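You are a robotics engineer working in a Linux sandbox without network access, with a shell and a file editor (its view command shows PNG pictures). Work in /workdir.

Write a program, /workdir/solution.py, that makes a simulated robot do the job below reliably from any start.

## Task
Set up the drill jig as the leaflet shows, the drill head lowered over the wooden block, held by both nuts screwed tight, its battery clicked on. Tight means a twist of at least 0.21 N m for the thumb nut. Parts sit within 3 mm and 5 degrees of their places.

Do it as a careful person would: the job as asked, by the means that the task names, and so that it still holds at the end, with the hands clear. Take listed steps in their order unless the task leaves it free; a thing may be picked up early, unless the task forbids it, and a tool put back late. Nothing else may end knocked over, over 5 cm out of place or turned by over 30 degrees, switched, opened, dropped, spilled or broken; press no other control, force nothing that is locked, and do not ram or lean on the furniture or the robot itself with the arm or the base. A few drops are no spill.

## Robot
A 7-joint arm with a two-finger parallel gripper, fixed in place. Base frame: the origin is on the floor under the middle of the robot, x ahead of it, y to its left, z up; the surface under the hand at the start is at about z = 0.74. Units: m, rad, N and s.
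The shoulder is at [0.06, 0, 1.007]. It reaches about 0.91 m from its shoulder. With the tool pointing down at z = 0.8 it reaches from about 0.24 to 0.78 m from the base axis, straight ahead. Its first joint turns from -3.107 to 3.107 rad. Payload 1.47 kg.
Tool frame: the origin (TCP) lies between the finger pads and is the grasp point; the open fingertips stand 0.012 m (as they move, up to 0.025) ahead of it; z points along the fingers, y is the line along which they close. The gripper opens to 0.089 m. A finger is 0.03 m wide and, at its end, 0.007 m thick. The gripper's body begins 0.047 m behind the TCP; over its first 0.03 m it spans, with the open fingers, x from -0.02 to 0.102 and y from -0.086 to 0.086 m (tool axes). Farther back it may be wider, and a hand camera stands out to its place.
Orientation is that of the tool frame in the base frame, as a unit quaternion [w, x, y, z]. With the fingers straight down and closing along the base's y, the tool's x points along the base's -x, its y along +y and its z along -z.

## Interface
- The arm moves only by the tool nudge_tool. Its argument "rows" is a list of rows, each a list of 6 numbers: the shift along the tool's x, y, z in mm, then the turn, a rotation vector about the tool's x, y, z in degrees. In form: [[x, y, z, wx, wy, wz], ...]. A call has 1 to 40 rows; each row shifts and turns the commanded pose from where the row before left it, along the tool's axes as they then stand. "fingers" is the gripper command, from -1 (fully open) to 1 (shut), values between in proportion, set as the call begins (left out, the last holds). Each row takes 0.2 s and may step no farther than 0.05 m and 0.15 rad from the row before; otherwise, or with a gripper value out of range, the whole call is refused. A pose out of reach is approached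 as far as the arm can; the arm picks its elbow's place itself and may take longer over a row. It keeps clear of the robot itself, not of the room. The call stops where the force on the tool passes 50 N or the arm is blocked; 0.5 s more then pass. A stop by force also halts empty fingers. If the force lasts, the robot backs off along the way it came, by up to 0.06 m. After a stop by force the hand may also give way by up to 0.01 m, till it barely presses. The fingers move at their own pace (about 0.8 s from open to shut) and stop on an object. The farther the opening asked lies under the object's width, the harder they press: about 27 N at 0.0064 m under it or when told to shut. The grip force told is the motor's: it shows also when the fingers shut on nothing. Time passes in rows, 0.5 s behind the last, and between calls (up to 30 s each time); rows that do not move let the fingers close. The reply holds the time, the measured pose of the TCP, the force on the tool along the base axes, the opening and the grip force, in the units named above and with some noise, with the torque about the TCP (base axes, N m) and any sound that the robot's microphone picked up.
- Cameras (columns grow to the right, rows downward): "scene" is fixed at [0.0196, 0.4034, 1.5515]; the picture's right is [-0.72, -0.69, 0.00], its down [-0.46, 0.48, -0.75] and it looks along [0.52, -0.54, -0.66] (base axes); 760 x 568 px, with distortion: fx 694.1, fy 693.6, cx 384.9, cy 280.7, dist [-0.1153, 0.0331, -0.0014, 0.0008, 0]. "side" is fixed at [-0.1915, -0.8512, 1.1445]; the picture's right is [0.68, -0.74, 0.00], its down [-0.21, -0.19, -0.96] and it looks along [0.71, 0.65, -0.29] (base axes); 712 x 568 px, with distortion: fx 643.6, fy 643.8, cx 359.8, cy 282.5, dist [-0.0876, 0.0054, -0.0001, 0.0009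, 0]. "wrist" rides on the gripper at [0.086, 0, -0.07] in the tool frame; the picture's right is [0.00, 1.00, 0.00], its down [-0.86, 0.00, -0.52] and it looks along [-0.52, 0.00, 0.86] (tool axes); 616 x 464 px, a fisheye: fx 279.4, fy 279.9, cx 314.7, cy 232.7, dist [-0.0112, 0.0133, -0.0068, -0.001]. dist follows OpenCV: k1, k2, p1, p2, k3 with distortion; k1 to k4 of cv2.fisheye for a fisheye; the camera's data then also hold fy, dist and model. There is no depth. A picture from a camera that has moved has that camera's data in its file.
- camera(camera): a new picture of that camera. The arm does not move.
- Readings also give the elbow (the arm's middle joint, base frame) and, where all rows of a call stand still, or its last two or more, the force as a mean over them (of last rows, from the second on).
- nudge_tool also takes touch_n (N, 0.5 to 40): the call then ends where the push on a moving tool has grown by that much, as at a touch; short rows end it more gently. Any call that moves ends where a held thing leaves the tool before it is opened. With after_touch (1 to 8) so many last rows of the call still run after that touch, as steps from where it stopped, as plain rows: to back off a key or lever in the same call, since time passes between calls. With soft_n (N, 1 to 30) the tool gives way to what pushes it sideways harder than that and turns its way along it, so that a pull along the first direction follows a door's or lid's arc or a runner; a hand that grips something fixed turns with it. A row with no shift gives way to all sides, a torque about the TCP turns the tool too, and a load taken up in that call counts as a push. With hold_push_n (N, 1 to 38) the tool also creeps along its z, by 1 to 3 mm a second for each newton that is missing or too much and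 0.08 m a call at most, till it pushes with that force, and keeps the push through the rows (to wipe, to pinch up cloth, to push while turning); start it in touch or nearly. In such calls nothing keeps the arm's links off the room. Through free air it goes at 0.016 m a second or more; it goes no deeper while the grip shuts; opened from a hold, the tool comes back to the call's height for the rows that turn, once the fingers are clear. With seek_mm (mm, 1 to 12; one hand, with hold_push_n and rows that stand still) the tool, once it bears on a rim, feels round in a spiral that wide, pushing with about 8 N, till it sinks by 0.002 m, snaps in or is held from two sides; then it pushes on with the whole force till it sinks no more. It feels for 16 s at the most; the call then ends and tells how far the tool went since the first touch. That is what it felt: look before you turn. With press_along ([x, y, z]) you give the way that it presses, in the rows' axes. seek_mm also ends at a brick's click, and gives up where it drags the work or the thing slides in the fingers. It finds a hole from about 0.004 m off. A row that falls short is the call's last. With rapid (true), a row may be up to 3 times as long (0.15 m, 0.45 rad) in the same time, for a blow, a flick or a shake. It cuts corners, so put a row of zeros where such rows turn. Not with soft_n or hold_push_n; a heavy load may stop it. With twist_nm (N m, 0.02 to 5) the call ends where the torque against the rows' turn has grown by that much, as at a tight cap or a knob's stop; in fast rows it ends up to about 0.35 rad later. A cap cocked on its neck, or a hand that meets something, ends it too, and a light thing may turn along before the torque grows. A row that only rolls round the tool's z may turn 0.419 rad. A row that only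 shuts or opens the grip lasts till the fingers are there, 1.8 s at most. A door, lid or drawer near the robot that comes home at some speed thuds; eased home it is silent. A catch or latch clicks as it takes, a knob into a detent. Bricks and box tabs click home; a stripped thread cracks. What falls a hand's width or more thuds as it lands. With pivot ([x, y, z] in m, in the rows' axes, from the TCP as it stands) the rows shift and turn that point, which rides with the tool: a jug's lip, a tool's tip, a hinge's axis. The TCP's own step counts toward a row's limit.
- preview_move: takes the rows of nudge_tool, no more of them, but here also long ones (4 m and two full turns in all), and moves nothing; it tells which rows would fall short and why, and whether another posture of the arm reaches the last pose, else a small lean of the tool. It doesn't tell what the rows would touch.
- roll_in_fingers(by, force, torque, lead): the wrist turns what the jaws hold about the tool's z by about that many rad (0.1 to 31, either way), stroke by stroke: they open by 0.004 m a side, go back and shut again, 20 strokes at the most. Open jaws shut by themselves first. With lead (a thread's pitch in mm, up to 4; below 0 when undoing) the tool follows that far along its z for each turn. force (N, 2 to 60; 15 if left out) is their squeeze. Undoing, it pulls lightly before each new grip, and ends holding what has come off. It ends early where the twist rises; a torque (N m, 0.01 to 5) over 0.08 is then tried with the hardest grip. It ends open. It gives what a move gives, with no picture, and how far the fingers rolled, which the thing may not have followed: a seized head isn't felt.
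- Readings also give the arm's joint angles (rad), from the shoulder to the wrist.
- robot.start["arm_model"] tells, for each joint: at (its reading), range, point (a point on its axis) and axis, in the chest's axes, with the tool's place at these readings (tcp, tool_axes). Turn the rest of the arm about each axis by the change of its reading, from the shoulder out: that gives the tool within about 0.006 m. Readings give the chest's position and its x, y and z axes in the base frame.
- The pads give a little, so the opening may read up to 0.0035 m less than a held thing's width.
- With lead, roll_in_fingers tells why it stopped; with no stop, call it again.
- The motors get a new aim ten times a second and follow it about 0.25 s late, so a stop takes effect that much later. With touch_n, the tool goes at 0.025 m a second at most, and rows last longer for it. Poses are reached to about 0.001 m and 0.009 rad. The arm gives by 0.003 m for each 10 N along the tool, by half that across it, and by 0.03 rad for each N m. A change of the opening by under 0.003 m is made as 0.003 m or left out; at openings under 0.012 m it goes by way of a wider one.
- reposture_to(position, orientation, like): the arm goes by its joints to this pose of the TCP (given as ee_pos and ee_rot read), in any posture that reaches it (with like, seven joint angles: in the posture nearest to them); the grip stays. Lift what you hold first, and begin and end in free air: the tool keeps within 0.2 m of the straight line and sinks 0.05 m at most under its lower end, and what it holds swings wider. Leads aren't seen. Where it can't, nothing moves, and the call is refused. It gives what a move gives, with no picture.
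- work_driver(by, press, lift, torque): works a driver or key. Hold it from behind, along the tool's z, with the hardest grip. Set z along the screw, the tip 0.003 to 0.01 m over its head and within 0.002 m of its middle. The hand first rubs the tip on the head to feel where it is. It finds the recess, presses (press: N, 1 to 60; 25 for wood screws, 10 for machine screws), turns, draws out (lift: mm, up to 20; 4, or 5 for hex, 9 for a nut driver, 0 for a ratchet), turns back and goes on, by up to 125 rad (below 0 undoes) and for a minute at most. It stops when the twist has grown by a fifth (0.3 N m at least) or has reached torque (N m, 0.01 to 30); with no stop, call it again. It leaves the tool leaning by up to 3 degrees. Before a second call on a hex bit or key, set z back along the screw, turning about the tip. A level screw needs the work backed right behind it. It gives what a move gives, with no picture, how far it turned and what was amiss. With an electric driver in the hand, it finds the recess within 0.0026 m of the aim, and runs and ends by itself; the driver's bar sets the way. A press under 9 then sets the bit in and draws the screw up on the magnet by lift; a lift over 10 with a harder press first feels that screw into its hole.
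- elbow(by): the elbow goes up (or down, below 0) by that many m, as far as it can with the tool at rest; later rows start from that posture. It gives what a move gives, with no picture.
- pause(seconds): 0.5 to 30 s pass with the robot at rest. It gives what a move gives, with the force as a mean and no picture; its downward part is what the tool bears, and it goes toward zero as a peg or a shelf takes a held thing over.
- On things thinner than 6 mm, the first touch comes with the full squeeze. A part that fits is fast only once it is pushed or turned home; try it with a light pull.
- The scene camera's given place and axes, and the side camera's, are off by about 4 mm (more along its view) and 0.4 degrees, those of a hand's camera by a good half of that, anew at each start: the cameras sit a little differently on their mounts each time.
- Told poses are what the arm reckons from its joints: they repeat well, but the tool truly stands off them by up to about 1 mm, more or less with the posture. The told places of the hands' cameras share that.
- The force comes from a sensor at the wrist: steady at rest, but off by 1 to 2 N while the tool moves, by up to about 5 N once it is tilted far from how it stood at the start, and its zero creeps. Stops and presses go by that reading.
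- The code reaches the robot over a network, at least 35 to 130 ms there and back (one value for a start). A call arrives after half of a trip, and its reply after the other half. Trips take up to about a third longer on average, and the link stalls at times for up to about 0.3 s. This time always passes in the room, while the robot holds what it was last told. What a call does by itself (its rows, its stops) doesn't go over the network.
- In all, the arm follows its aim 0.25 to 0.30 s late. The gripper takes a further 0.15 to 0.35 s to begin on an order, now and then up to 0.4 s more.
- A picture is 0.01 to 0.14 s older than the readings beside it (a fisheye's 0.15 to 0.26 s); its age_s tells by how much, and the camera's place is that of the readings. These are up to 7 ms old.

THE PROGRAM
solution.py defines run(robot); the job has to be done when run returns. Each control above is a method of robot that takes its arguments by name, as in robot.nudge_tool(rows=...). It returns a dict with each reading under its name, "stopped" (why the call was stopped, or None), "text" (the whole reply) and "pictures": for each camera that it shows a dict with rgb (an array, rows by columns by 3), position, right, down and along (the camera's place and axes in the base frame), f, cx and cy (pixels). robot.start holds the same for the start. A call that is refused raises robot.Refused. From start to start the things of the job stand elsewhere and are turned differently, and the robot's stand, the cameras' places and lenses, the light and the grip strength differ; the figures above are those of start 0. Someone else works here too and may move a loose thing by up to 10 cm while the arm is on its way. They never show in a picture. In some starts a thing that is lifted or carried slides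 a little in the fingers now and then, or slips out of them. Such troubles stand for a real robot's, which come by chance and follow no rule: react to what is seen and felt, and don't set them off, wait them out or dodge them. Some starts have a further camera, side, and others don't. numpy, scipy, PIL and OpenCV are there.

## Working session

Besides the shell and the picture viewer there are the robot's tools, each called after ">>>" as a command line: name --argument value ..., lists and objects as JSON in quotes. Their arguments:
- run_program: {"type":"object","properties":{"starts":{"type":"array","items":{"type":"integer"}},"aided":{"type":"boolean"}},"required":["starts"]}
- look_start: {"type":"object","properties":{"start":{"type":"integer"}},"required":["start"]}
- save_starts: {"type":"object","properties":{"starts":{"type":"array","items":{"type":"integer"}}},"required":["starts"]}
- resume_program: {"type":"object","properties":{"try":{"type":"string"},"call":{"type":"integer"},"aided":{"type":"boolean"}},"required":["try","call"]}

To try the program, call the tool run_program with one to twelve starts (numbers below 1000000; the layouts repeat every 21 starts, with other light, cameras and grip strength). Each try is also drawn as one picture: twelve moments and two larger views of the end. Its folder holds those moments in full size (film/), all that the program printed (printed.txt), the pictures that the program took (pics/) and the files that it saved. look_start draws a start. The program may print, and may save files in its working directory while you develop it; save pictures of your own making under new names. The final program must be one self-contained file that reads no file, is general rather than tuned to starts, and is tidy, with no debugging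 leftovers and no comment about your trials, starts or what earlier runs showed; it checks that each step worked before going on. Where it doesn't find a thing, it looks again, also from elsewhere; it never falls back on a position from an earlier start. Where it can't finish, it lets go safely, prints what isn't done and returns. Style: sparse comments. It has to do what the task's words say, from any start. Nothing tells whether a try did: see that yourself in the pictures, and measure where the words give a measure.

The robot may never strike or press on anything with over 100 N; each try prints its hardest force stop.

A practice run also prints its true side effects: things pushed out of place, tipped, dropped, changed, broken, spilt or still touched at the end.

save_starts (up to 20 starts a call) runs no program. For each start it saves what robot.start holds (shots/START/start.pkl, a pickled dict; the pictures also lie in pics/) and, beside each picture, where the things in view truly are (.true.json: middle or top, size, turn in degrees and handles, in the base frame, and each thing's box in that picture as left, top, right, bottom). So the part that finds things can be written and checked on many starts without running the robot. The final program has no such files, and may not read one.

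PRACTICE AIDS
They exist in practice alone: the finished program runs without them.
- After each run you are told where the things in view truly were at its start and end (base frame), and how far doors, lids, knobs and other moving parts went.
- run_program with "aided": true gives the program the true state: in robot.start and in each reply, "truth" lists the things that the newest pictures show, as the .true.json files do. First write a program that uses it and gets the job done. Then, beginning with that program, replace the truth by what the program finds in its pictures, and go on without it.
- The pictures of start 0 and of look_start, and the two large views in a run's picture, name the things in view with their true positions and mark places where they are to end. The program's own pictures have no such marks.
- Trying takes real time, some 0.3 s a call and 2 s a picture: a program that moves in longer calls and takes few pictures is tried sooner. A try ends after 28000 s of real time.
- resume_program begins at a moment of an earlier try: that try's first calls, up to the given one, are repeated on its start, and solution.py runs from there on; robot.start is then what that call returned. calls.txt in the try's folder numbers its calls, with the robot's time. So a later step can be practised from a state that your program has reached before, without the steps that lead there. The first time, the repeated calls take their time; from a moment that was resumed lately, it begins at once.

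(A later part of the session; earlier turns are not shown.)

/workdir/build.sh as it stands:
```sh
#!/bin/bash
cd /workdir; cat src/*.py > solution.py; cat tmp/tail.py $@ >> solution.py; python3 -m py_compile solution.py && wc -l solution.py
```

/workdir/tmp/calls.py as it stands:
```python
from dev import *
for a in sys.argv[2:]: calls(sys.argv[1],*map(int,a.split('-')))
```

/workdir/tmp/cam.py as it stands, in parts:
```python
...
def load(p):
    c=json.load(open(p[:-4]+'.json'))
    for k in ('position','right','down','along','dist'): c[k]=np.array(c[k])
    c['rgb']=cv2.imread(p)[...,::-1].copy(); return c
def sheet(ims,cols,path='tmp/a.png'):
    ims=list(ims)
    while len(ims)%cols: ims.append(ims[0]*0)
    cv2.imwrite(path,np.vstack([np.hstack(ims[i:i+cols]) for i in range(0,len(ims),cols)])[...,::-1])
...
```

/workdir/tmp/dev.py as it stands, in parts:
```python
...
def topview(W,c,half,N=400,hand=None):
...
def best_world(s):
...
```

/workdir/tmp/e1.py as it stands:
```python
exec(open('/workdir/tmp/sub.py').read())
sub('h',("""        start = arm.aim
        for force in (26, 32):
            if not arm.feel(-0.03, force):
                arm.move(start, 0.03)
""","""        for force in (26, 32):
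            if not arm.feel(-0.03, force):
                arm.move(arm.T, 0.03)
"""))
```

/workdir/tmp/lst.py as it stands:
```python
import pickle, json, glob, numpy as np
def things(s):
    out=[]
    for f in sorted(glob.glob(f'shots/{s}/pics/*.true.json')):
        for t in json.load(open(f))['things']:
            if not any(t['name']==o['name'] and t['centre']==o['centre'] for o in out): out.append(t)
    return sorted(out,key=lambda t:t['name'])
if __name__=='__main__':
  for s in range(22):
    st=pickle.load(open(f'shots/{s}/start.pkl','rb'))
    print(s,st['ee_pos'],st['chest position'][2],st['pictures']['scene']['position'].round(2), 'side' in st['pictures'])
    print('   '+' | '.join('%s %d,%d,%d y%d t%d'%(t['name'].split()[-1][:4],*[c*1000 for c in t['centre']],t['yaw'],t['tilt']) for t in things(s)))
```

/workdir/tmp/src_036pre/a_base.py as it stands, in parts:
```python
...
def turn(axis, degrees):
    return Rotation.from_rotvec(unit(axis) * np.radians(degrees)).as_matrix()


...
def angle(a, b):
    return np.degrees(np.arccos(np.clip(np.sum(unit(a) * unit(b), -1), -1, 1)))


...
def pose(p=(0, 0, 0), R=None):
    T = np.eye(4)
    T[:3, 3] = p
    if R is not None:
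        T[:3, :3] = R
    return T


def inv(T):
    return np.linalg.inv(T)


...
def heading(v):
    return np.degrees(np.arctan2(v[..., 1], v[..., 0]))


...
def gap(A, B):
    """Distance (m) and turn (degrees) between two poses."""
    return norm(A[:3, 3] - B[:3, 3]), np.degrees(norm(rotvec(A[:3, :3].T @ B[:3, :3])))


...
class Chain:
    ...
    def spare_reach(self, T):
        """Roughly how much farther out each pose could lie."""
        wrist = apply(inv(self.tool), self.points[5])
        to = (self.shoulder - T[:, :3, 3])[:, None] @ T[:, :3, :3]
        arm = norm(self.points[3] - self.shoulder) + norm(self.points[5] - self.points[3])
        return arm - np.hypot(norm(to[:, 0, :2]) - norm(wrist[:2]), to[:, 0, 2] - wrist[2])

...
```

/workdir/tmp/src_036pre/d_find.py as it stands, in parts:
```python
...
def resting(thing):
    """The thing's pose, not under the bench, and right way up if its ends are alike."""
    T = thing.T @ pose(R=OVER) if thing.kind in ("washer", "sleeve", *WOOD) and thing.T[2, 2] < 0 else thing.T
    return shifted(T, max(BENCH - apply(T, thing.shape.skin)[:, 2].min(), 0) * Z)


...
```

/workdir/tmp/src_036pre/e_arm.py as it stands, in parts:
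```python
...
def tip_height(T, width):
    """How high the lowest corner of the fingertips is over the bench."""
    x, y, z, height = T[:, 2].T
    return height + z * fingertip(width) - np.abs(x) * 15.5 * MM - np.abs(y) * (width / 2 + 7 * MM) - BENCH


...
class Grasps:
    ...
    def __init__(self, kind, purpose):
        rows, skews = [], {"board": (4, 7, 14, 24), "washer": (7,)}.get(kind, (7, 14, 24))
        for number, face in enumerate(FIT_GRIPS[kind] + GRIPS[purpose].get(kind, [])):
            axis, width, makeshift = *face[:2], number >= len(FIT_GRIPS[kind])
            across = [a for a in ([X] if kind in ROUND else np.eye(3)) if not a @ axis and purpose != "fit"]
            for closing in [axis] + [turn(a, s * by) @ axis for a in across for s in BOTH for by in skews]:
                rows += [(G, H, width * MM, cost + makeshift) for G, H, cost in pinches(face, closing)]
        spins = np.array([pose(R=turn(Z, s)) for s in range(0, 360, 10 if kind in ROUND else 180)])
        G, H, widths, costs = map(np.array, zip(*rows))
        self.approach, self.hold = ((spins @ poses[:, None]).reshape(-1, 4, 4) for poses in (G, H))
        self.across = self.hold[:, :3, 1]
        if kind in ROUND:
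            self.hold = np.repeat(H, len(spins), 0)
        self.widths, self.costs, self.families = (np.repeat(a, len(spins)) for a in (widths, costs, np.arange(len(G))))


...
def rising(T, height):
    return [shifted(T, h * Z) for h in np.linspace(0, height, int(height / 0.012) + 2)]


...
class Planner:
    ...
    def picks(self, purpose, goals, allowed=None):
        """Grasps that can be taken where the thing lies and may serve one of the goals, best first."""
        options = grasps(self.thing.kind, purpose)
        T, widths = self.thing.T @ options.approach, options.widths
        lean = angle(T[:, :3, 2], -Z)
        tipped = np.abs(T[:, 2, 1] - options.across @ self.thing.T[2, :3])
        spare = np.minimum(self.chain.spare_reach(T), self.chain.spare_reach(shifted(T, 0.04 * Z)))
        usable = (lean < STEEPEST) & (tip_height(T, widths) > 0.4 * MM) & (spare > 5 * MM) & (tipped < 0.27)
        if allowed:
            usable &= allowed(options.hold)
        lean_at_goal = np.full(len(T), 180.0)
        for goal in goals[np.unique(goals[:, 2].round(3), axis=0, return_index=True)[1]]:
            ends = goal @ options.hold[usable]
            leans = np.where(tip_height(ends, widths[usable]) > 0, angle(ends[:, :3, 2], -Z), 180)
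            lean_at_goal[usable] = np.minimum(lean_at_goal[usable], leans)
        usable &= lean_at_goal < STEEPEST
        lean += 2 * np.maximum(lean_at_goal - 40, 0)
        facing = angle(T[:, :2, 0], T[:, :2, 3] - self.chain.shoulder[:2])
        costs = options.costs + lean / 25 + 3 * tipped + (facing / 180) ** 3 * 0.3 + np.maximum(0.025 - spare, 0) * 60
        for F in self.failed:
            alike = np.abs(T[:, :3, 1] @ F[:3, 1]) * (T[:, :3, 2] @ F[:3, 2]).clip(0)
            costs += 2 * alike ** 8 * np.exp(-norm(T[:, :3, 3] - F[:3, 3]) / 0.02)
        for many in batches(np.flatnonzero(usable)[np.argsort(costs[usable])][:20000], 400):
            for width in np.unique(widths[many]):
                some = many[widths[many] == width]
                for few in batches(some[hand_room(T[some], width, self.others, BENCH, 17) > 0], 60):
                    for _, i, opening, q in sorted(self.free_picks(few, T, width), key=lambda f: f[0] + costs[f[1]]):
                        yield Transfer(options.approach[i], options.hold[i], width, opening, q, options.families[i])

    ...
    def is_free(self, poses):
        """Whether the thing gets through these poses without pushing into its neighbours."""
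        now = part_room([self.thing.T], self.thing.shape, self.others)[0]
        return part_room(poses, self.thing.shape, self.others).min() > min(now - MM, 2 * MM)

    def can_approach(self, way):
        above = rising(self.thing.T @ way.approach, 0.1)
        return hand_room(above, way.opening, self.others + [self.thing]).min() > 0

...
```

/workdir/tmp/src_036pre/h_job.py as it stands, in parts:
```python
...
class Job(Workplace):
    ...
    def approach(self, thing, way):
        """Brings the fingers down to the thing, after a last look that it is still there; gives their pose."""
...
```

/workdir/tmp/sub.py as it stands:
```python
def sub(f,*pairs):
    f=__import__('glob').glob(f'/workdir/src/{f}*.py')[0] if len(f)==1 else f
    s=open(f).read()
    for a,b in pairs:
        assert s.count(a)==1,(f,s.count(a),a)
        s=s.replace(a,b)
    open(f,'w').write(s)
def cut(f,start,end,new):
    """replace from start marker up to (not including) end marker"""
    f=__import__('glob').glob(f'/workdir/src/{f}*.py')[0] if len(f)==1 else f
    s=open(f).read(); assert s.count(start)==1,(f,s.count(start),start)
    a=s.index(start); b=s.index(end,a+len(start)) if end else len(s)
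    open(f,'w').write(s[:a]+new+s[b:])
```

```bash
cd /workdir && sed -n 100,128p runs/035_start122/log.txt | cut -c1-200; python3 tmp/calls.py 035_start122 453-468 | cut -c1-330
```

```text
435/82/1095s pick battery fit lean 7 pitch 8 askew 0 [ 0.34  0.03 -0.07  0.06 -0.05  0.46] err None
438/82/1103s   width 42.4 [0.3, -0.7, 0.1] [ 0.19 -0.45 -0.33  0.12  0.09  0.18]
445/83/1112s   held err None
448/83/1117s   down True [-0.09 -0.73  7.49  0.04  0.04  0.02] [0.5, -0.4, 0.4]
450/83/1120s   down True [-0.09 -0.23  7.5   0.04  0.04  0.02] [0.6, -0.5, 0.2]
452/83/1122s   down True [0.21 0.17 6.99 0.04 0.04 0.02] [0.6, -0.8, -0.1]
453/83/1128s STOP nudge_tool stopped in row 4: it sank and bears again, or is held from two sides; the commanded pose is now the measured one
453/83/1128s   SEEK stopped in row 4: it sank and bears again, or is held from t [-3.49 -1.13  1.59 -1.01  0.3   2.15]
454/83/1129s   down False [-0.1  -0.7   2.09  0.04  0.2   0.04] [1.1, -1.1, 2.3]
455/83/1132s   press True [-2.79 -0.23 -0.11  0.04 -0.29  0.  ] [0.5, -0.8, 1.0]
457/83/1134s   pull 1.0 1.3 -0.85 -0.46
459/83/1135s   pull 2.0 2.1 -0.85 -0.04
461/83/1141s SOUND heard snap
462/83/1142s SOUND heard pop
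462/83/1142s   press False [-3.39  0.27 -0.11  0.2   0.21 -0.13] [-0.3, -0.3, -0.7]
464/83/1144s   pull 1.0 0.4 -0.85 0.49
466/83/1146s   pull 2.0 1.6 -0.85 0.33
468/83/1148s   pull 3.0 2.8 -0.85 0.32
473/84/1152s   held err None
473/84/1152s   SLID battery [-0.1   0.6   4.43  1.34  0.02 -0.03] prior err None err None
476/84/1157s   down False [ 0.11  0.32  0.28  0.24 -0.09 -0.26] [0.4, -0.5, -1.2]
477/84/1161s SOUND heard snap
477/84/1161s   press True [ 0.11 -0.78 -8.02 -0.   -0.01 -0.09] [0.1, -0.3, 0.8]
479/84/1162s   pull 1.0 0.0 -0.58 1.89
481/84/1164s   pull 2.0 0.0 -0.58 5.01
486/85/1169s   seated 1.58 [-0.26 -0.18  1.46 -1.43  0.07  0.08] -true None [1.58 1.33 1.35]
489/85/1176s cpu 228.1
453 nudge 4 5.3s {'hold_push_n': 8, 'seek_mm': 4, 'press_along': [0.13, 0.0, 0.99]} ask [0. 0. 0.] err [-3.7 -1.3 -5.4 -1.1  0.3  2.1] F [-0.1 -0.9  6. ] w42.0 Mz -0.01 {'stopped': 'stopped in row 4: it sank and bears again, or is held from two sides; the commanded pose is now the measured o', 'the tool went since the first touc
454 nudge 1 0.9s {'touch_n': 3.5} ask [ 0.  -0.  -1.6] err [-0.1 -0.7  2.1  0.   0.2  0. ] F [ 1.1 -1.1  2.3] w42.0 Mz 0.03 
455 nudge 19 3.0s {'touch_n': 26} ask [ -0.1   0.  -30. ] err [ 0.9  0.1 27.8  0.  -0.5 -0. ] F [ 0.5 -0.8  1. ] w42.0 Mz -0.01 {'stopped': 'stopped in row 12: the force on the tool changed by as much as was asked; the commanded pose now lies on the r'}
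456 nudge 1 0.8s {} ask [ 0.7 -0.6  1.1] err [-0.8  0.8 -0.8 -0.   0.3 -0. ] F [ 0.6 -0.6 -1. ] w42.0 Mz -0.01 
457 pause 0 1.0s {} ask [0. 0. 0.] err [ 0.1 -0.3  1.  -0.2 -0.  -0. ] F [ 0.3 -0.6 -0.4] w42.0 Mz -0.01 
458 nudge 1 0.9s {} ask [-0.  0.  1.] err [ 0.8 -0.2 -0.2  0.2  0.   0. ] F [ 0.5 -0.1 -0.8] w42.0 Mz 0.01 
459 pause 0 1.0s {} ask [0. 0. 0.] err [0. 0. 0. 0. 0. 0.] F [ 0.6  0.  -0.8] w42.0 Mz 0.02 
460 nudge 1 0.8s {} ask [-0. -0. -2.] err [-0.6  0.   1.4 -0.1 -0.1 -0. ] F [1.5 0.7 1.1] w42.0 Mz 0.02 
461 nudge 19 4.4s {'touch_n': 32} ask [  0.  -0. -30.] err [ 2.4 -1.  16.4 -0.2 -0.4 -0. ] F [-4.1  1.9 26.7] w42.0 Mz -0.02 {'heard': 'snap'}
462 nudge 6 1.8s {} ask [-1.   0.8 30.1] err [ -2.2   1.  -18.    0.5   0.7  -0.1] F [-0.3 -0.3 -0.7] w42.0 Mz -0.02 {'heard': 'pop'}
463 nudge 1 0.8s {} ask [ 0.1 -0.1  0.9] err [-0.1  0.  -0.5 -0.2 -0.2  0.1] F [-0.2 -0.2 -1.3] w42.0 Mz -0.02 
464 pause 0 1.1s {} ask [0. 0. 0.] err [0. 0. 0. 0. 0. 0.] F [-0.1 -0.2 -1.3] w42.0 Mz -0.02 
465 nudge 1 0.8s {} ask [ 0. -0.  1.] err [0.1 0.  0.2 0.  0.  0. ] F [ 0.1 -0.4 -1.2] w42.0 Mz -0.01 
466 pause 0 1.0s {} ask [0. 0. 0.] err [0. 0. 0. 0. 0. 0.] F [ 0.2 -0.3 -1.2] w42.0 Mz -0.01 
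467 nudge 1 0.9s {} ask [ 0. -0.  1.] err [-0.2  0.2  0.2  0.   0.   0. ] F [ 0.2 -0.4 -1.2] w42.0 Mz -0.01 
468 pause 0 1.0s {} ask [0. 0. 0.] err [0. 0. 0. 0. 0. 0.] F [ 0.2 -0.3 -1.2] w42.0 Mz -0.01 
```

```bash
cd /workdir && python3 tmp/e1.py && cat > tmp/e2.py <<'EOF'
exec(open('/workdir/tmp/sub.py').read())
sub('e',("""{"board": (4, 7, 14, 24), "washer": (7,)}.get(kind, (7, 14, 24))""","""(7,) if kind == "washer" else (7, 14, 24)"""),
("""        costs = options.costs + lean / 25 + 3 * tipped + (facing / 180) ** 3 * 0.3 + np.maximum(0.025 - spare, 0) * 60
""","""        costs = options.costs + lean / 25 + (facing / 180) ** 3 * 0.3 + np.maximum(0.025 - spare, 0) * 60
        costs += tipped * (20 if self.thing.kind == "board" else 3)
"""))
EOF
python3 tmp/e2.py && ./build.sh && export OMP_NUM_THREADS=1 OPENBLAS_NUM_THREADS=1 && cd tmp && (ONLY="board block" timeout 550 python3 ksim.py 2 9 > k1.txt 2>&1 & ONLY="board block" timeout 550 python3 ksim.py 10 12 > k2.txt 2>&1; wait; cat k1.txt k2.txt); ls ../shots
```

```text
1996 solution.py
numpy/_core/fromnumeric.py:3860: RuntimeWarning: Mean of empty slice.
  return _methods._mean(a, axis=axis, dtype=dtype,
numpy/_core/_methods.py:144: RuntimeWarning: invalid value encountered in scalar divide
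  ret = ret.dtype.type(ret / rcount)
Traceback (most recent call last):
  File "/workdir/tmp/ksim.py", line 61, in <module>
    for s in map(int,sys.argv[1:]): dry(s,best_world(s),os.environ.get('ONLY'))
                                    ~~~^^^^^^^^^^^^^^^^^^^^^^^^^^^^^^^^^^^^^^^^
  File "/workdir/tmp/ksim.py", line 51, in dry
    t=j.loose([seat.kind])[0]; t.T=j.jig.T@seat.T; t.fitted=True; seat.thing=t; continue
      ~~~~~~~~~~~~~~~~~~~~^^^
IndexError: list index out of range
numpy/_core/fromnumeric.py:3860: RuntimeWarning: Mean of empty slice.
  return _methods._mean(a, axis=axis, dtype=dtype,
numpy/_core/_methods.py:144: RuntimeWarning: invalid value encountered in scalar divide
  ret = ret.dtype.type(ret / rcount)
Traceback (most recent call last):
  File "/workdir/tmp/ksim.py", line 61, in <module>
    for s in map(int,sys.argv[1:]): dry(s,best_world(s),os.environ.get('ONLY'))
                                    ~~~^^^^^^^^^^^^^^^^^^^^^^^^^^^^^^^^^^^^^^^^
  File "/workdir/tmp/ksim.py", line 51, in dry
    t=j.loose([seat.kind])[0]; t.T=j.jig.T@seat.T; t.fitted=True; seat.thing=t; continue
      ~~~~~~~~~~~~~~~~~~~~^^^
IndexError: list index out of range
0
1
10
11
12
13
14
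15
16
17
18
19
2
20
21
22
23
24
25
26
27
28
29
3
30
31
32
33
34
35
36
37
38
39
4
5
6
7
8
9
```

```bash
cd /workdir && grep -n "def best_world" -A16 tmp/dev.py; export OMP_NUM_THREADS=1 OPENBLAS_NUM_THREADS=1 && (ONLY="board block" timeout 550 python3 tmp/ksim.py 2 9 > tmp/k1.txt 2>&1 & ONLY="board block" timeout 550 python3 tmp/ksim.py 10 12 > tmp/k2.txt 2>&1; wait; cat tmp/k1.txt tmp/k2.txt)
```

```text
77:def best_world(s):
78-    W=true_world(s); f=f'/workdir/tmp/world{s}.pkl'
79-    W[4].T=shifted(W[0].T,np.array([70,215,-16])*MM)
80-    if os.path.exists(f):
81-        for k,T in pickle.load(open(f,'rb')):
82-            if k=='leaflet': W.append(Thing(k,T))
83-            for w in W:
84-                if w.kind==k and getattr(w,'tilt',0) and norm(w.p-T[:3,3])<.006: w.T=pose(w.p,T[:3,:3])
85-    else: W.append(Thing('leaflet',pose([.91,0,.74],turn(Z,-90))@LEAN))
86-    for w in W:
87-        if w.kind=='washer' and not w.tilt: w.T[2,3]+=.0005
88-    return W
89-def someviews(name,ids):
90-    st,L=runlog(name); st=withpic(name,0,st); lens=Lens(st['pictures']['wrist'],tool_of(st)); V={}; last=st; j=0
91-    for i,(n,k,r) in enumerate(L,1):
92-        if isinstance(r,str): continue
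93-        if n!='camera': last=r; continue
2 [sp18 l30 [0.3 1.1 0.  0.9 0.  1.  1.5]] boaF:7/0/7 boa:8/8/0 blo:15/15/0
9 boa:8/8/0 [sp30 l30 [0.1 1.1 0.  1.  0.  0.9 1.4]] bloF:7/0/7 blo:15/15/0
10 [sp32 l30 [ 0.1  1.   0.   1.   0.   1.1 -0.7]] boaF:0/0/14 boa:8/8/0 (16s) blo:15/15/0
12 [sp24 l11 [-0.3  1.2  0.   0.9  0.6  0.8 -1.4]] boaF:30/30/14 boa:8/8/0 blo:15/15/0
```

```bash
cd /workdir && grep -n "board" -A2 runs/035_start128/log.txt | cut -c1-200 | head -40; for r in runs/*_start{2,23,44,107}; do echo $r; grep "pick board" -A1 $r/log.txt | cut -c1-160 | head -6; done; cat > tmp/b2.py <<'EOF'
from dev import *
s=2
W=best_world(s); st=pickle.load(open(f'/workdir/shots/{s}/start.pkl','rb')); ch=Chain(st)
b=[w for w in W if w.kind=='board'][0]; b.T=resting(b)
P=Planner(ch,b,[w for w in W if w is not b],[])
goals=np.array([pose([.45,0,.746],turn(Z,y)) for y in range(0,360,15)])
for n,w in zip(range(400),P.picks('fetch',goals)):
    T=b.T@w.approach
    if n<12 or n%20==0: print(n,'lean %.0f pitch %.0f askew %.0f'%(angle(T[:3,2],-Z),angle(w.hold[:3,2],-Z),gap(w.hold,w.approach)[1]),'tip %.2f'%T[2,1],(w.approach[:3,3]*1e3).round(1),'open',round(w.opening*1e3),'spare %.0f'%(ch.spare_reach(T[None])[0]*1e3),'tiph %.1f'%(tip_height(T[None],w.width)[0]*1e3),w.q.round(1))
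EOF
export OMP_NUM_THREADS=1 OPENBLAS_NUM_THREADS=1; python3 tmp/b2.py
```

```text
2:30/10/48s jig 584,-200,756 1.42 | leaflet 857,120,744 0.00 | stand 659,-455,740 1.57 | tray 569,-460,741 1.30 | sleeve rack 665,149,739 1.41 | pin rack 655,14,739 1.59 | sleeve 665,119,796 1.50 | sl
3-36/12/85s inspect pin 1.53 [-0.05 -0.14 -0.21  0.01 -0.    1.85] err None
4-39/13/90s pick pin fit lean 0 pitch 0 askew 160 [ 0.12  0.28 -0.04 -0.01  0.05  0.04] err None
--
15:94/22/168s inspect board 1.47 [-0.06 -0.02  0.09  0.   -0.01  0.11] err None
16:97/23/177s pick board fetch lean 7 pitch 0 askew 7 [-0.22 -0.06 -0.25 -0.08 -0.02 -0.09] err None
17-100/23/185s   width 0.0 [0.6, 0.3, 7.6] [ 2.42  0.59  8.66  0.31 -0.68  0.17]
18:101/23/189s TROUBLE the fingers missed the board
19:110/25/199s inspect board 0.96 [-3.49 -1.04 12.22 11.4   4.87  0.42] err None
20:113/26/204s pick board fetch lean 14 pitch 0 askew 7 [-1.49 -0.35 -0.01  0.04  0.01  1.85] err None
21-116/26/212s   width 0.0 [-0.3, 0.3, 4.6] [ 0.97 -0.02  2.4   0.07 -0.49 -0.13]
22:117/26/214s TROUBLE the fingers missed the board
23:126/28/224s GONE board [764.43 204.35 757.98] None
24:126/28/224s search board [(array([796.7 , 218.58, 744.75]), 1.48, None)]
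25:132/30/231s inspect board 1.44 [ 0.04 -0.37  0.59  0.   -0.03 -0.05] err None
26:136/31/238s pick board fetch lean 38 pitch 38 askew 24 [-0.31  0.1  -0.15  0.03 -0.    0.03] err None
27-139/31/245s   width 51.2 [1.0, -0.8, 3.4] [ 0.48  0.07  1.98  0.09 -0.05  0.16]
28-145/31/261s   down True [ 0.3  -0.19 20.08  0.04  0.05  0.1 ] [-0.3, 0.6, -0.3]
29:154/33/273s inspect board 1.69 [-0.68 -0.67 -0.92 -0.07 -0.04 -4.98] err None
30:157/34/278s pick board fit lean 8 pitch 8 askew 0 [ 0.79  0.27 -0.39 -0.17  0.04 -0.07] err None
31-160/34/284s   width 49.9 [0.0, 0.0, 0.1] [-0.04 -0.1   0.61  0.16  0.04  0.07]
32-167/35/294s   held err None
runs/012_start2
runs/014_start23
94/23/170s pick board fetch lean 7 pitch 0 askew 7 0.54 [ 0.5  -0.62 -0.27 -0.1  -0.02 -0.13] err [-1.1  0.2 -0.2]
97/23/178s   width 50.8 [-0.2, 0.8, 0.0] [-0.55 -0.11 -0.93  0.1  -0.22  0.16]
--
118/27/203s pick board fit lean 8 pitch 8 askew 0 0.66 [-0.2   0.03 -0.36  0.05 -0.1   0.04] err [-0.7  0.5 -0. ]
121/27/209s   width 50.0 [-0.5, 0.5, 0.3] [ 0.31 -0.01  0.12  0.13  0.13 -0.08]
runs/021_start44
97/23/168s pick board fetch lean 7 pitch 0 askew 7 0.54 [ 0.05  0.5  -0.27 -0.13 -0.04 -0.2 ] err [-1.1 -1.7 -0.2]
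100/23/176s   width 50.8 [-0.1, 0.0, 0.3] [ 0.25 -0.42 -0.83  0.05  0.03 -0.22]
--
118/26/199s pick board fit lean 8 pitch 8 askew 0 0.79 [-0.24 -0.15 -0.2   0.02  0.05 -0.04] err [-0.4 -0.8  0.2]
121/26/206s   width 50.0 [0.1, -0.1, 0.3] [ 0.2   0.2   0.32 -0.05 -0.15 -0.07]
runs/022_start44
runs/023_start44
runs/024_start107
97/23/178s pick board fetch lean 7 pitch 0 askew 7 0.6 [-0.32  0.28 -0.15 -0.02 -0.01 -0.25] err None
100/23/186s   width 50.4 [-0.4, 0.2, -0.2] [-0.52  0.07  0.78  0.   -0.07  0.17]
--
159/39/268s pick board fit lean 7 pitch 8 askew 0 0.71 [-0.4  -0.32 -0.09  0.02  0.03 -0.03] err None
162/39/275s   width 50.0 [-0.4, -0.1, 0.1] [ 0.2  -0.28  0.18  0.12  0.02  0.16]
0 lean 23 pitch 23 askew 14 tip 0.00 [ 2.3  0.6 21.5] open 66 spare 9 tiph 0.7 [ 0.4  1.2 -0.   0.7 -0.4  1.1  1.5]
1 lean 15 pitch 15 askew 24 tip 0.00 [ 5.2  2.3 21.1] open 78 spare 15 tiph 1.3 [ 0.4  1.2 -0.   0.8 -0.3  1.1  1.3]
2 lean 23 pitch 23 askew 14 tip 0.00 [ 2.3  0.6 21.5] open 66 spare 9 tiph 0.7 [ 0.4  1.2 -0.   0.7 -0.4  1.1 -1.6]
3 lean 15 pitch 15 askew 24 tip 0.00 [ 5.2  2.3 21.1] open 78 spare 15 tiph 1.3 [ 0.4  1.2 -0.   0.8 -0.3  1.1 -1.9]
4 lean 23 pitch 23 askew 14 tip 0.00 [ 2.7  0.7 22.3] open 66 spare 9 tiph 1.5 [ 0.4  1.2 -0.   0.7 -0.4  1.1  1.5]
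5 lean 23 pitch 23 askew 14 tip 0.00 [ 2.7  0.7 22.3] open 66 spare 9 tiph 1.5 [ 0.4  1.2 -0.   0.7 -0.4  1.1 -1.6]
6 lean 30 pitch 30 askew 14 tip 0.00 [ 5.8  1.5 22.4] open 66 spare 14 tiph 1.1 [ 0.4  1.2 -0.   0.8 -0.6  1.1  1.7]
7 lean 23 pitch 23 askew 24 tip 0.00 [ 2.2  1.  21.6] open 78 spare 24 tiph 0.7 [ 0.4  1.1 -0.   0.9 -0.4  1.   1.4]
8 lean 30 pitch 30 askew 14 tip 0.00 [ 5.8  1.5 22.4] open 66 spare 14 tiph 1.1 [ 0.4  1.2 -0.   0.8 -0.6  1.1 -1.5]
9 lean 23 pitch 23 askew 24 tip 0.00 [ 2.2  1.  21.6] open 78 spare 24 tiph 0.7 [ 0.4  1.1 -0.   0.9 -0.4  1.  -1.7]
10 lean 23 pitch 23 askew 14 tip 0.00 [ 3.1  0.8 23.3] open 66 spare 9 tiph 2.5 [ 0.4  1.2 -0.   0.7 -0.4  1.1  1.5]
11 lean 23 pitch 23 askew 14 tip 0.00 [ 3.1  0.8 23.3] open 66 spare 9 tiph 2.5 [ 0.4  1.2 -0.   0.7 -0.4  1.1 -1.6]
20 lean 15 pitch 15 askew 24 tip 0.00 [-0.4 -0.2 21.4] open 78 spare 12 tiph 1.5 [ 0.4  1.2 -0.   0.8 -0.3  1.1 -1.9]
40 lean 23 pitch 23 askew 24 tip 0.00 [36.2  1.  21.6] open 78 spare 22 tiph 0.7 [ 0.4  1.1 -0.   0.9 -0.4  1.  -1.7]
60 lean 23 pitch 23 askew 24 tip 0.00 [36.7  1.2 22.8] open 78 spare 22 tiph 1.9 [ 0.4  1.1 -0.   0.9 -0.4  1.   1.5]
80 lean 15 pitch 15 askew 24 tip 0.00 [34.4 -0.2 21.4] open 78 spare 9 tiph 1.5 [0.3 1.2 0.  0.7 0.3 1.1 1.8]
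100 lean 45 pitch 45 askew 14 tip 0.00 [40.8  1.7 22.6] open 66 spare 10 tiph 1.6 [ 0.6  1.3 -0.   0.7 -0.8  1.2  1.9]
```

```bash
cd /workdir && sed -n 347,495p src/e_arm.py
```

```text
            G[:, :3, :3], G[:, :3, 3] = R, (middle + (R @ tries[:, 3:6, None])[..., 0]) * MM
            T = thing.T @ G
            if thing.kind in ROUND:
                R = spin(np.radians(90 - heading(R[:, :, 1]))[:, None] * Z) @ R
            x, _, z = np.moveaxis(points @ R[:, None] - tries[:, None, None, 3:6], -1, 0)
            depth = np.minimum(15 - np.abs(x), tip - z).max(2).min(1) * min(1, 10 / worth)
            askew = 90 - np.abs(90 - angle(R[:, :, 1], axis))
            margins = np.min([depth - 2.2, chain.spare_reach(T) / MM - 3, (25 - askew) / 2, 9 - np.abs(tries[:, 4]),
                              STEEPEST - angle(T[:, :3, 2], -Z), 4 * (tip_height(T, width * MM) / MM - 1)], 0)
            best = np.argsort(-margins)[:150]
            q, reached = chain.solve(T[best], chain.upright_seed(T[best], tries[best, 6]))
            margins = np.min([margins[best], hand_room(T[best], opening, self.others, BENCH - 2 * MM) / MM,
                              hand_room(T[best], opening, [thing]) / MM - 1, link_room(chain, q, self.others) / MM,
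                              12 - 10 * np.abs(q[:, 2])], 0) - 10 * ~reached
            order = np.argsort(-margins)[:25]
            i, steps = best[order[0]], tries[best[order]] - mean
            mean, scatter = mean + steps.mean(0), steps.T @ steps / len(steps) + 1e-4 * np.eye(7)
            hold = G[i] @ pose(-tries[i, 4] * MM * Y)
            yield margins.max(), Transfer(G[i], hold, width * MM, opening, q[order[0]], (face[1:], roll, aside, swivel))

    def is_free(self, poses):
        """Whether the thing gets through these poses without pushing into its neighbours."""
        now = part_room([self.thing.T], self.thing.shape, self.others)[0]
        return part_room(poses, self.thing.shape, self.others).min() > min(now - MM, 2 * MM)

    def can_approach(self, way):
        above = rising(self.thing.T @ way.approach, 0.1)
        return hand_room(above, way.opening, self.others + [self.thing]).min() > 0

    def place(self, way, goals, lift, leeway=0.0):
        """Completes the transfer with the best of the goals that its hold can serve."""
        T = goals @ way.hold
        usable = (angle(T[:, :3, 2], -Z) < STEEPEST) & (self.chain.spare_reach(T) > 0.01 - leeway)
        if usable.any():
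            usable[usable] = hand_room(T[usable], way.width, self.others, BENCH) > -leeway
        if not usable.any():
            return False
        goals, T = goals[usable], T[usable]
        q, reached = postures(self.chain, T, self.others)
        high, reached_high = self.chain.solve(shifted(T, lift * Z), q)
        reached &= reached_high
        tight = np.maximum(1 - hand_room(shifted(T, 4 * MM * Z), way.width + 8 * MM, self.others) / 0.006, 0)
        costs = awkwardness(self.chain, q) + awkwardness(self.chain, high) + tight + np.abs(q[:, 6]) / 30
        for i in np.flatnonzero(reached)[np.argsort(costs[reached])][:8]:
            around = self.others + [Thing(self.thing.kind, goals[i])]
            for slack in (16 * MM, 8 * MM):
                if hand_room(rising(T[i], lift), way.width + slack, around).min() > -leeway:
                    way.goal, way.goal_q, way.release = goals[i], q[i], way.width + slack
                    return True
        return False

    def carry(self, purpose, goal_sets, lift, allowed=None):
        """A transfer through the air to a goal from the first set that will do."""
        hopeless = set()
        for way in self.nips if purpose == "nip" else self.picks(purpose, np.vstack(goal_sets), allowed):
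            if way.family in hopeless or not self.can_approach(way):
                continue
            if not self.is_free(rising(self.thing.T @ way.approach @ inv(way.hold), 0.1)[purpose == "fit":]):
                continue
            if any(self.place(way, goals, lift) for goals in goal_sets):
                way.purpose = purpose
                return way
            hopeless.add(way.family)
            if len(hopeless) > 120:
                break
        return None

    def can_slide(self, way, path):
        poses = np.array(path[::-2][::-1])
        width = min(way.opening, way.width + 0.012)
        if not self.is_free(poses @ inv(way.hold)) or hand_room(poses, width, self.others, stride=3).min() < 0:
            return False
        q, reached = self.chain.solve(poses, way.q)
        return reached.all() and link_room(self.chain, q, self.others).min() > 0

    def hardship(self, poses):
        """Grows as the thing lies farther out and nearer to its neighbours."""
        spots = carried(poses, self.thing.shape.body.centre[None])[:, 0]
        free = np.min([other.distance(spots + 0.03 * Z, 0.07) for other in self.others], 0)
        return np.maximum(norm(spots[:, :2] - self.chain.shoulder[:2]), 0.68) - free

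    def slide(self):
        """A way to pull the thing along the bench, if need be round a corner, to where it lies nearer and more freely."""
        thing, best = self.thing, (np.inf, None)
        moves = np.array(list(itertools.product(range(0, 360, 20), (0.04, 0.08, 0.12, 0.16, 0.2), range(-60, 61, 20))))

        def moved(T, bearing, far, yaw):
            return pose(T[:3, 3] + turn(Z, bearing) @ X * far, turn(Z, yaw) @ T[:3, :3])

        for way in itertools.islice(filter(self.can_approach, self.picks("slide", thing.T[None])), 0, 120, 3):
            T = thing.T @ way.approach
            ends = np.array([moved(T, *move) for move in moves])
            costs = self.hardship(ends @ inv(way.hold)) + np.abs(moves) @ [0, 0.05, 1e-4]
            good = (costs < min(best[0], self.hardship(thing.T[None])[0]) - 0.015) & (self.chain.spare_reach(ends) > 0.01)
            if not good.any() or not self.is_free([T @ inv(way.hold)]):
                continue
            corners = [T] + [moved(T, *move) for move in itertools.product(range(0, 360, 45), (0.03, 0.06), (0, -25, 25))]
            corners = [C for C in corners if self.can_slide(way, line(T, C, *SLIDING))]
            ranked = (i for i in np.flatnonzero(good)[np.argsort(costs[good])] if self.can_slide(way, [ends[i]]))
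            for i, C in itertools.product(itertools.islice(ranked, 30), corners):
                path = line(T, C, *SLIDING) + line(C, ends[i], *SLIDING)
                if self.can_slide(way, path) and self.place(way, ends[i][None] @ inv(way.hold), 0.05):
                    way.purpose, way.path, best = "slide", path, (costs[i], way)
                    break
        return best[1]

    def shove_poses(self, purpose):
        """Poses of the shut hand before and after a shove, with the thing's pose after it, best first."""
        thing = self.thing
        skin, middle = apply(thing.T, thing.shape.skin), apply(thing.T, thing.shape.body.centre)
        foot, tall = skin[:, 2].min(), np.ptp(skin[:, 2])
        spans = [(0, 360), (0.02, 0.1), (0.004, 0.02), (1.5 * MM, tall - 3 * MM), (0, 360), (0, STEEPEST), (0, 4)]
        bearing, far, behind, height, yaw, lean, roll = (DICE.uniform(*span, 30000) for span in spans)
        ahead = spin(np.radians(bearing)[:, None] * Z) @ X
        tips = middle + ahead * ((ahead @ (skin - middle).T).min(1) - behind)[:, None]
        tips[:, 2] = foot + height
        if purpose == "drag":
            tips = skin[skin[:, 2] > foot + tall - MM].mean(0) + 2 * MM * (ahead + Z)
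        R = Rotation.from_euler("ZYZ", np.stack([yaw, lean, 90 * (roll // 1)], 1), degrees=True).as_matrix() @ DOWN
        lowest = -np.sign(R[:, 2].round(6)) * [15.5 * MM, 7 * MM, fingertip(0)]
        T = np.tile(np.eye(4), (len(R), 1, 1))
        T[:, :3, :3], T[:, :3, 3] = R, tips - (R @ lowest[..., None])[..., 0]
        ends = shifted(np.tile(thing.T, (len(T), 1, 1)), ahead * far[:, None])
        last = shifted(T, ahead * (far + 4 * MM)[:, None])
        endwise = thing.rolls * np.abs(ahead @ thing.T[:3, 2])
        costs = self.hardship(ends) + far / 10 + behind / 2 + lean / 4000 - endwise / 40
        order = np.argsort(costs + np.abs(height - min(0.35 * tall, 0.009)))
        in_reach = np.minimum(self.chain.spare_reach(T), self.chain.spare_reach(last)) > 2 * MM
        for batch in batches(order[in_reach[order]], 300):
            for poses, things in ((T, self.others + [thing]), (last, self.others)):
                batch = batch[hand_room(poses[batch], 0, things, BENCH, 11) > 0] if len(batch) else batch
            yield from zip(T[batch], last[batch], ends[batch])

    def shove(self, purpose):
        """A way to get the thing out of a tight spot: to push it from behind, or to drag it by its top."""
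        thing = self.thing
        free = (poses for poses in self.shove_poses(purpose) if self.is_free(line(thing.T, poses[2], *SLIDING)))
        for T, last, end in itertools.islice(free, 300):
            room_above = hand_room(rising(T, 0.1), 0, self.others + [thing]), hand_room(rising(last, 0.1), 0, self.others)
            if np.min(room_above) < 0:
                continue
            q, reached = postures(self.chain, T[None], self.others)
            way = Transfer(inv(thing.T) @ T, inv(end) @ last, 0, 0, q[0], None)
            way.purpose, way.path = purpose, line(thing.T @ way.hold, last, *SLIDING)
            if reached[0] and self.can_slide(way, way.path):
                return way
        return None
```

```bash
cd /workdir && cat > tmp/b2.py <<'EOF'
from dev import *
s=2
W=best_world(s); st=pickle.load(open(f'/workdir/shots/{s}/start.pkl','rb')); ch=Chain(st)
b=[w for w in W if w.kind=='board'][0]; b.T=resting(b)
P=Planner(ch,b,[w for w in W if w is not b],[])
goals=np.array([pose([.45,0,.746],turn(Z,y)) for y in range(0,360,15)])
k=0; seen={}
for n,w in zip(range(1500),P.picks('fetch',goals)):
    T=b.T@w.approach
    key=(round(angle(T[:3,2],-Z)),round(gap(w.hold,w.approach)[1]),round(abs(T[2,1]),2),P.can_approach(w),P.is_free(rising(b.T @ w.approach @ inv(w.hold), 0.1)))
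    if key in seen: continue
    seen[key]=w
    print(n,key,(w.approach[:3,3]*1e3).round(1),'open',round(w.opening*1e3),'spare %.0f'%(ch.spare_reach(T[None])[0]*1e3),'tiph %.1f'%(tip_height(T[None],w.width)[0]*1e3),w.q.round(1))
w=list(seen.values())[0]
cam.sheet([topview(W,b.p,.25,600,(b.T@w.approach,w.opening))],1,'/workdir/tmp/k.png')
print(b.p, heading(b.T[:3,0]))
EOF
export OMP_NUM_THREADS=1 OPENBLAS_NUM_THREADS=1; python3 tmp/b2.py; python3 tmp/calls.py 035_start128 95-101 | cut -c1-250;  python3 tmp/calls.py 024_start107 95-101 | cut -c1-250
```

```text
0 (23, 14, np.float64(0.0), np.True_, np.False_) [ 2.3  0.6 21.5] open 66 spare 9 tiph 0.7 [ 0.4  1.2 -0.   0.7 -0.4  1.1  1.5]
1 (15, 24, np.float64(0.0), np.True_, np.False_) [ 5.2  2.3 21.1] open 78 spare 15 tiph 1.3 [ 0.4  1.2 -0.   0.8 -0.3  1.1  1.3]
6 (30, 14, np.float64(0.0), np.True_, np.False_) [ 5.8  1.5 22.4] open 66 spare 14 tiph 1.1 [ 0.4  1.2 -0.   0.8 -0.6  1.1  1.7]
7 (23, 24, np.float64(0.0), np.True_, np.False_) [ 2.2  1.  21.6] open 78 spare 24 tiph 0.7 [ 0.4  1.1 -0.   0.9 -0.4  1.   1.4]
12 (38, 14, np.float64(0.0), np.True_, np.False_) [ 9.   2.2 21.9] open 66 spare 16 tiph 0.5 [ 0.5  1.2 -0.   0.8 -0.7  1.1  1.8]
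16 (7, 7, np.float64(0.12), np.True_, np.True_) [ 0.   2.6 21. ] open 66 spare 18 tiph 0.6 [0.3 1.1 0.  0.9 0.  1.  1.5]
34 (15, 24, np.float64(0.0), np.True_, np.True_) [-5.2  2.3 21.1] open 78 spare 6 tiph 1.3 [ 0.2  1.3  0.   0.7  0.3  1.2 -1.4]
46 (23, 24, np.float64(0.0), np.True_, np.True_) [31.8  1.  21.6] open 78 spare 18 tiph 0.7 [ 0.2  1.2  0.   0.9  0.4  1.  -1.5]
62 (45, 14, np.float64(0.0), np.True_, np.False_) [ 6.8  1.7 22.6] open 66 spare 16 tiph 1.6 [ 0.5  1.3 -0.   0.8 -0.8  1.2  1.9]
77 (30, 24, np.float64(0.0), np.True_, np.False_) [34. -0. 22.] open 78 spare 29 tiph 0.6 [ 0.5  1.1 -0.   1.  -0.6  1.   1.6]
88 (30, 24, np.float64(0.0), np.True_, np.True_) [34. -0. 22.] open 78 spare 24 tiph 0.6 [ 0.2  1.1  0.   0.9  0.6  1.  -1.6]
90 (38, 24, np.float64(0.0), np.True_, np.False_) [37.1  1.4 22.5] open 78 spare 35 tiph 1.2 [ 0.5  1.1 -0.   1.  -0.8  1.   1.7]
94 (53, 14, np.float64(0.0), np.True_, np.False_) [ 8.5  2.1 20.6] open 66 spare 15 tiph 0.5 [ 0.5  1.3 -0.   0.8 -1.   1.2  1.9]
96 (45, 24, np.float64(0.0), np.True_, np.False_) [39.7  2.6 21.8] open 78 spare 39 tiph 0.9 [ 0.5  1.1 -0.   1.  -0.9  1.   1.9]
106 (60, 14, np.float64(0.0), np.True_, np.False_) [11.1  2.8 19.3] open 66 spare 11 tiph 0.6 [ 0.6  1.4 -0.   0.7 -1.1  1.3  2. ]
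[0.77 0.21 0.75] 109.99999999988998
95 repos 0 7.8s {} ask [32.  76.  -2.3] err [-0.2  0.8  0.2  0.2 -0.1 -0. ] F [0.4 0.  0.1] w88.8 Mz -0.01 
96 pause 0 1.1s {} ask [0. 0. 0.] err [ 0.1 -0.3  0.  -0.  -0.   0.2] F [ 0.3 -0.   0. ] w88.8 Mz -0.01 
98 nudge 2 1.8s {'fingers': -0.48} ask [0. 0. 0.] err [0. 0. 0. 0. 0. 0.] F [ 0.3 -0.   0. ] w65.9 Mz -0.01 
99 nudge 18 4.2s {'touch_n': 5} ask [ -0.1   0.3 -77.4] err [-0.3 -0.4  1.   0.1  0.   0.1] F [0.4 0.1 0.1] w65.9 Mz -0.01 
100 nudge 2 2.5s {'fingers': 1.0} ask [0. 0. 0.] err [ 2.7  0.2  7.5  0.  -0.6 -0.1] F [ 0.  -0.   5.1] w0.0 Mz -0.03 
101 nudge 2 3.3s {'fingers': -0.48} ask [0. 0. 0.] err [ 0.3  0.  -0.2 -0.   0.6  0. ] F [ 0.4 -0.   1.5] w65.6 Mz -0.04 
95 repos 0 6.8s {} ask [31.6 75.2 -0.6] err [ 0.4  0.5  0.4  0.  -0.2 -0.2] F [-0.3  0.4  1.2] w88.8 Mz 0.01 
96 pause 0 1.2s {} ask [0. 0. 0.] err [-0.2 -0.3 -0.4 -0.   0.2  0.1] F [-0.3  0.2  0.3] w88.8 Mz 0.0 
98 nudge 2 1.8s {'fingers': -0.48} ask [0. 0. 0.] err [0. 0. 0. 0. 0. 0.] F [-0.2  0.2  0.3] w65.6 Mz 0.01 
99 nudge 18 4.3s {'touch_n': 5} ask [ -0.2   0.3 -77.3] err [-0.8 -0.1  0.6  0.   0.   0.2] F [-0.3  0.2  0.2] w65.6 Mz 0.0 
100 nudge 2 1.9s {'fingers': 1.0} ask [0. 0. 0.] err [0.  0.  0.2 0.  0.  0. ] F [-0.3  0.1  0. ] w50.4 Mz 0.01 
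101 nudge 5 1.6s {'touch_n': 18} ask [-0. -0. 20.] err [ 0.3 -0.2 -0.1 -0.1 -0.1  0.1] F [-0.4 -0.3 -0.6] w50.4 Mz 0.02 
```

View /workdir/tmp/k.png

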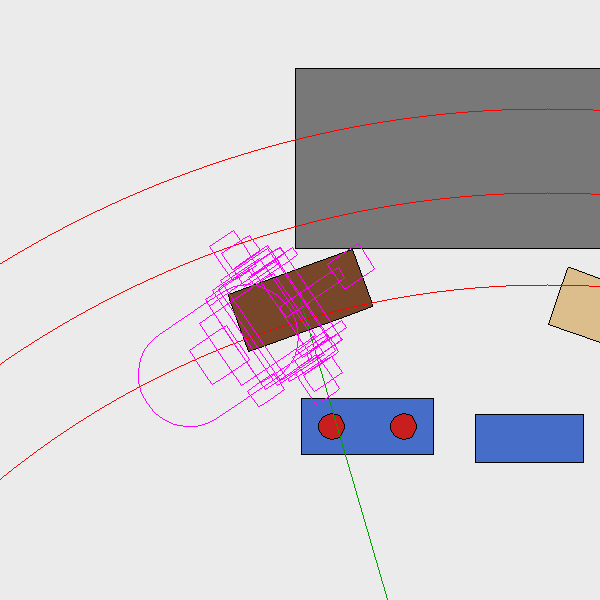

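```bash
cd /workdir && cat > tmp/e2.py <<'EOF'
exec(open('/workdir/tmp/sub.py').read())
sub('e',("""        costs += tipped * (20 if self.thing.kind == "board" else 3)
""","""        # A hand tipped sideways lifts one finger nearly off the thin board's edge.
        costs += tipped * (40 if self.thing.kind == "board" else 3)
"""))
EOF
python3 tmp/e2.py && ./build.sh && export OMP_NUM_THREADS=1 OPENBLAS_NUM_THREADS=1 && (ONLY="board block" timeout 550 python3 tmp/ksim.py 2 23 9 > tmp/k1.txt 2>&1 & ONLY="board block" timeout 550 python3 tmp/ksim.py 10 12 > tmp/k2.txt 2>&1; wait; cat tmp/k1.txt tmp/k2.txt)
```

```text
1997 solution.py
2 [sp6 l30 [ 0.2  1.3  0.   0.7  0.3  1.2 -1.4]] boaF:15/15/24 boa:8/8/0 blo:15/15/0
23 [sp6 l30 [ 0.2  1.3  0.   0.7  0.3  1.2 -1.4]] boaF:15/15/24 boa:8/8/0 blo:15/15/0
9 boa:8/8/0 [sp30 l30 [0.1 1.1 0.  1.  0.  0.9 1.4]] bloF:7/0/7 blo:15/15/0
10 [sp32 l30 [ 0.1  1.   0.   1.   0.   1.1 -0.7]] boaF:0/0/14 boa:8/8/0 (17s) blo:15/15/0
12 [sp24 l11 [-0.3  1.2  0.   0.9  0.6  0.8 -1.4]] boaF:30/30/14 boa:8/8/0 blo:15/15/0
```

>>> run_program --starts '[149,170,191]'

```text
start 149: the program ran to its end; ended at 1030 s after 434 calls; force stops 0; side effects: none; picture: runs/036_start149/film.png
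truly, at the start (base frame, m): waste board middle [0.77, 0.206, 0.746], turned 110.0 degrees; wooden block middle [0.756, -0.061, 0.749], turned -109.0 degrees; stop pin middle [0.69, -0.28, 0.764], turned 136.0 degrees; depth sleeve middle [0.665, 0.18, 0.797], turned -90.0 degrees; thick washer middle [0.565, -0.386, 0.758], turned -84.0 degrees; stop pin middle [0.506, -0.216, 0.764], turned -46.0 degrees; depth sleeve middle [0.665, 0.12, 0.797], turned -90.0 degrees; thick washer middle [0.569, -0.476, 0.75], turned -96.0 degrees; small drill head middle [0.66, -0.455, 0.827], turned -90.0 degrees; thumb nut middle [0.389, -0.37, 0.748], turned 26.0 degrees; thumb nut middle [0.472, -0.483, 0.748], turned 60.0 degrees; battery pack middle [0.367, -0.472, 0.757], turned -103.0 degrees
truly, at the end (base frame, m): waste board middle [0.584, -0.2, 0.762], turned 90.0 degrees; wooden block middle [0.585, -0.201, 0.777], turned -90.0 degrees; stop pin middle [0.552, -0.235, 0.768], turned 129.0 degrees; depth sleeve middle [0.585, -0.278, 0.805], turned -140.0 degrees; thick washer middle [0.585, -0.122, 0.875], turned -113.0 degrees; stop pin middle [0.552, -0.165, 0.768], turned 6.0 degrees; depth sleeve middle [0.585, -0.122, 0.805], turned -115.0 degrees; thick washer middle [0.585, -0.278, 0.875], turned -103.0 degrees; small drill head middle [0.586, -0.201, 0.862], turned -90.0 degrees; thumb nut middle [0.585, -0.122, 0.886], turned 32.0 degrees; thumb nut middle [0.585, -0.278, 0.886], turned 53.0 degrees; battery pack middle [0.586, -0.201, 0.946], turned -90.0 degrees
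The drill jig is set up.

start 170: the program ran to its end; ended at 1087 s after 433 calls; force stops 0; side effects: none; picture: runs/036_start170/film.png
truly, at the start (base frame, m): waste board middle [0.77, 0.206, 0.746], turned 110.0 degrees; wooden block middle [0.756, -0.061, 0.749], turned -109.0 degrees; stop pin middle [0.689, -0.281, 0.764], turned 136.0 degrees; depth sleeve middle [0.665, 0.18, 0.797], turned -90.0 degrees; thick washer middle [0.565, -0.386, 0.758], turned -84.0 degrees; stop pin middle [0.506, -0.216, 0.764], turned -46.0 degrees; depth sleeve middle [0.665, 0.12, 0.797], turned -90.0 degrees; thick washer middle [0.569, -0.476, 0.75], turned -96.0 degrees; small drill head middle [0.66, -0.455, 0.827], turned -90.0 degrees; thumb nut middle [0.389, -0.371, 0.748], turned 26.0 degrees; thumb nut middle [0.472, -0.483, 0.748], turned 60.0 degrees; battery pack middle [0.366, -0.472, 0.757], turned -103.0 degrees
truly, at the end (base frame, m): waste board middle [0.585, -0.2, 0.762], turned 90.0 degrees; wooden block middle [0.585, -0.2, 0.777], turned -90.0 degrees; stop pin middle [0.552, -0.235, 0.768], turned 129.0 degrees; depth sleeve middle [0.585, -0.278, 0.805], turned -139.0 degrees; thick washer middle [0.585, -0.122, 0.875], turned -112.0 degrees; stop pin middle [0.552, -0.165, 0.768], turned -4.0 degrees; depth sleeve middle [0.585, -0.122, 0.805], turned -116.0 degrees; thick washer middle [0.585, -0.278, 0.875], turned -91.0 degrees; small drill head middle [0.585, -0.2, 0.862], turned -90.0 degrees; thumb nut middle [0.585, -0.122, 0.886], turned 30.0 degrees; thumb nut middle [0.585, -0.278, 0.886], turned 54.0 degrees; battery pack middle [0.585, -0.2, 0.946], turned -90.0 degrees
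The drill jig is set up.

start 191: the program ran to its end; ended at 1000 s after 429 calls; force stops 0; side effects: none; picture: runs/036_start191/film.png
truly, at the start (base frame, m): waste board middle [0.77, 0.206, 0.746], turned 110.0 degrees; wooden block middle [0.756, -0.061, 0.749], turned -109.0 degrees; stop pin middle [0.689, -0.281, 0.764], turned 136.0 degrees; depth sleeve middle [0.665, 0.18, 0.797], turned -90.0 degrees; thick washer middle [0.565, -0.386, 0.758], turned -84.0 degrees; stop pin middle [0.506, -0.216, 0.764], turned -46.0 degrees; depth sleeve middle [0.665, 0.12, 0.797], turned -90.0 degrees; thick washer middle [0.569, -0.476, 0.75], turned -96.0 degrees; small drill head middle [0.66, -0.455, 0.827], turned -90.0 degrees; thumb nut middle [0.389, -0.371, 0.748], turned 26.0 degrees; thumb nut middle [0.472, -0.483, 0.748], turned 60.0 degrees; battery pack middle [0.366, -0.472, 0.757], turned -103.0 degrees
truly, at the end (base frame, m): waste board middle [0.585, -0.201, 0.762], turned 90.0 degrees; wooden block middle [0.584, -0.201, 0.777], turned -90.0 degrees; stop pin middle [0.552, -0.235, 0.768], turned 131.0 degrees; depth sleeve middle [0.585, -0.278, 0.805], turned -139.0 degrees; thick washer middle [0.585, -0.122, 0.875], turned -113.0 degrees; stop pin middle [0.552, -0.165, 0.768], turned 4.0 degrees; depth sleeve middle [0.585, -0.122, 0.805], turned -115.0 degrees; thick washer middle [0.585, -0.278, 0.875], turned -119.0 degrees; small drill head middle [0.585, -0.2, 0.862], turned -90.0 degrees; thumb nut middle [0.585, -0.122, 0.886], turned 30.0 degrees; thumb nut middle [0.585, -0.278, 0.886], turned 53.0 degrees; battery pack middle [0.585, -0.2, 0.946], turned -90.0 degrees
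The drill jig is set up.
```

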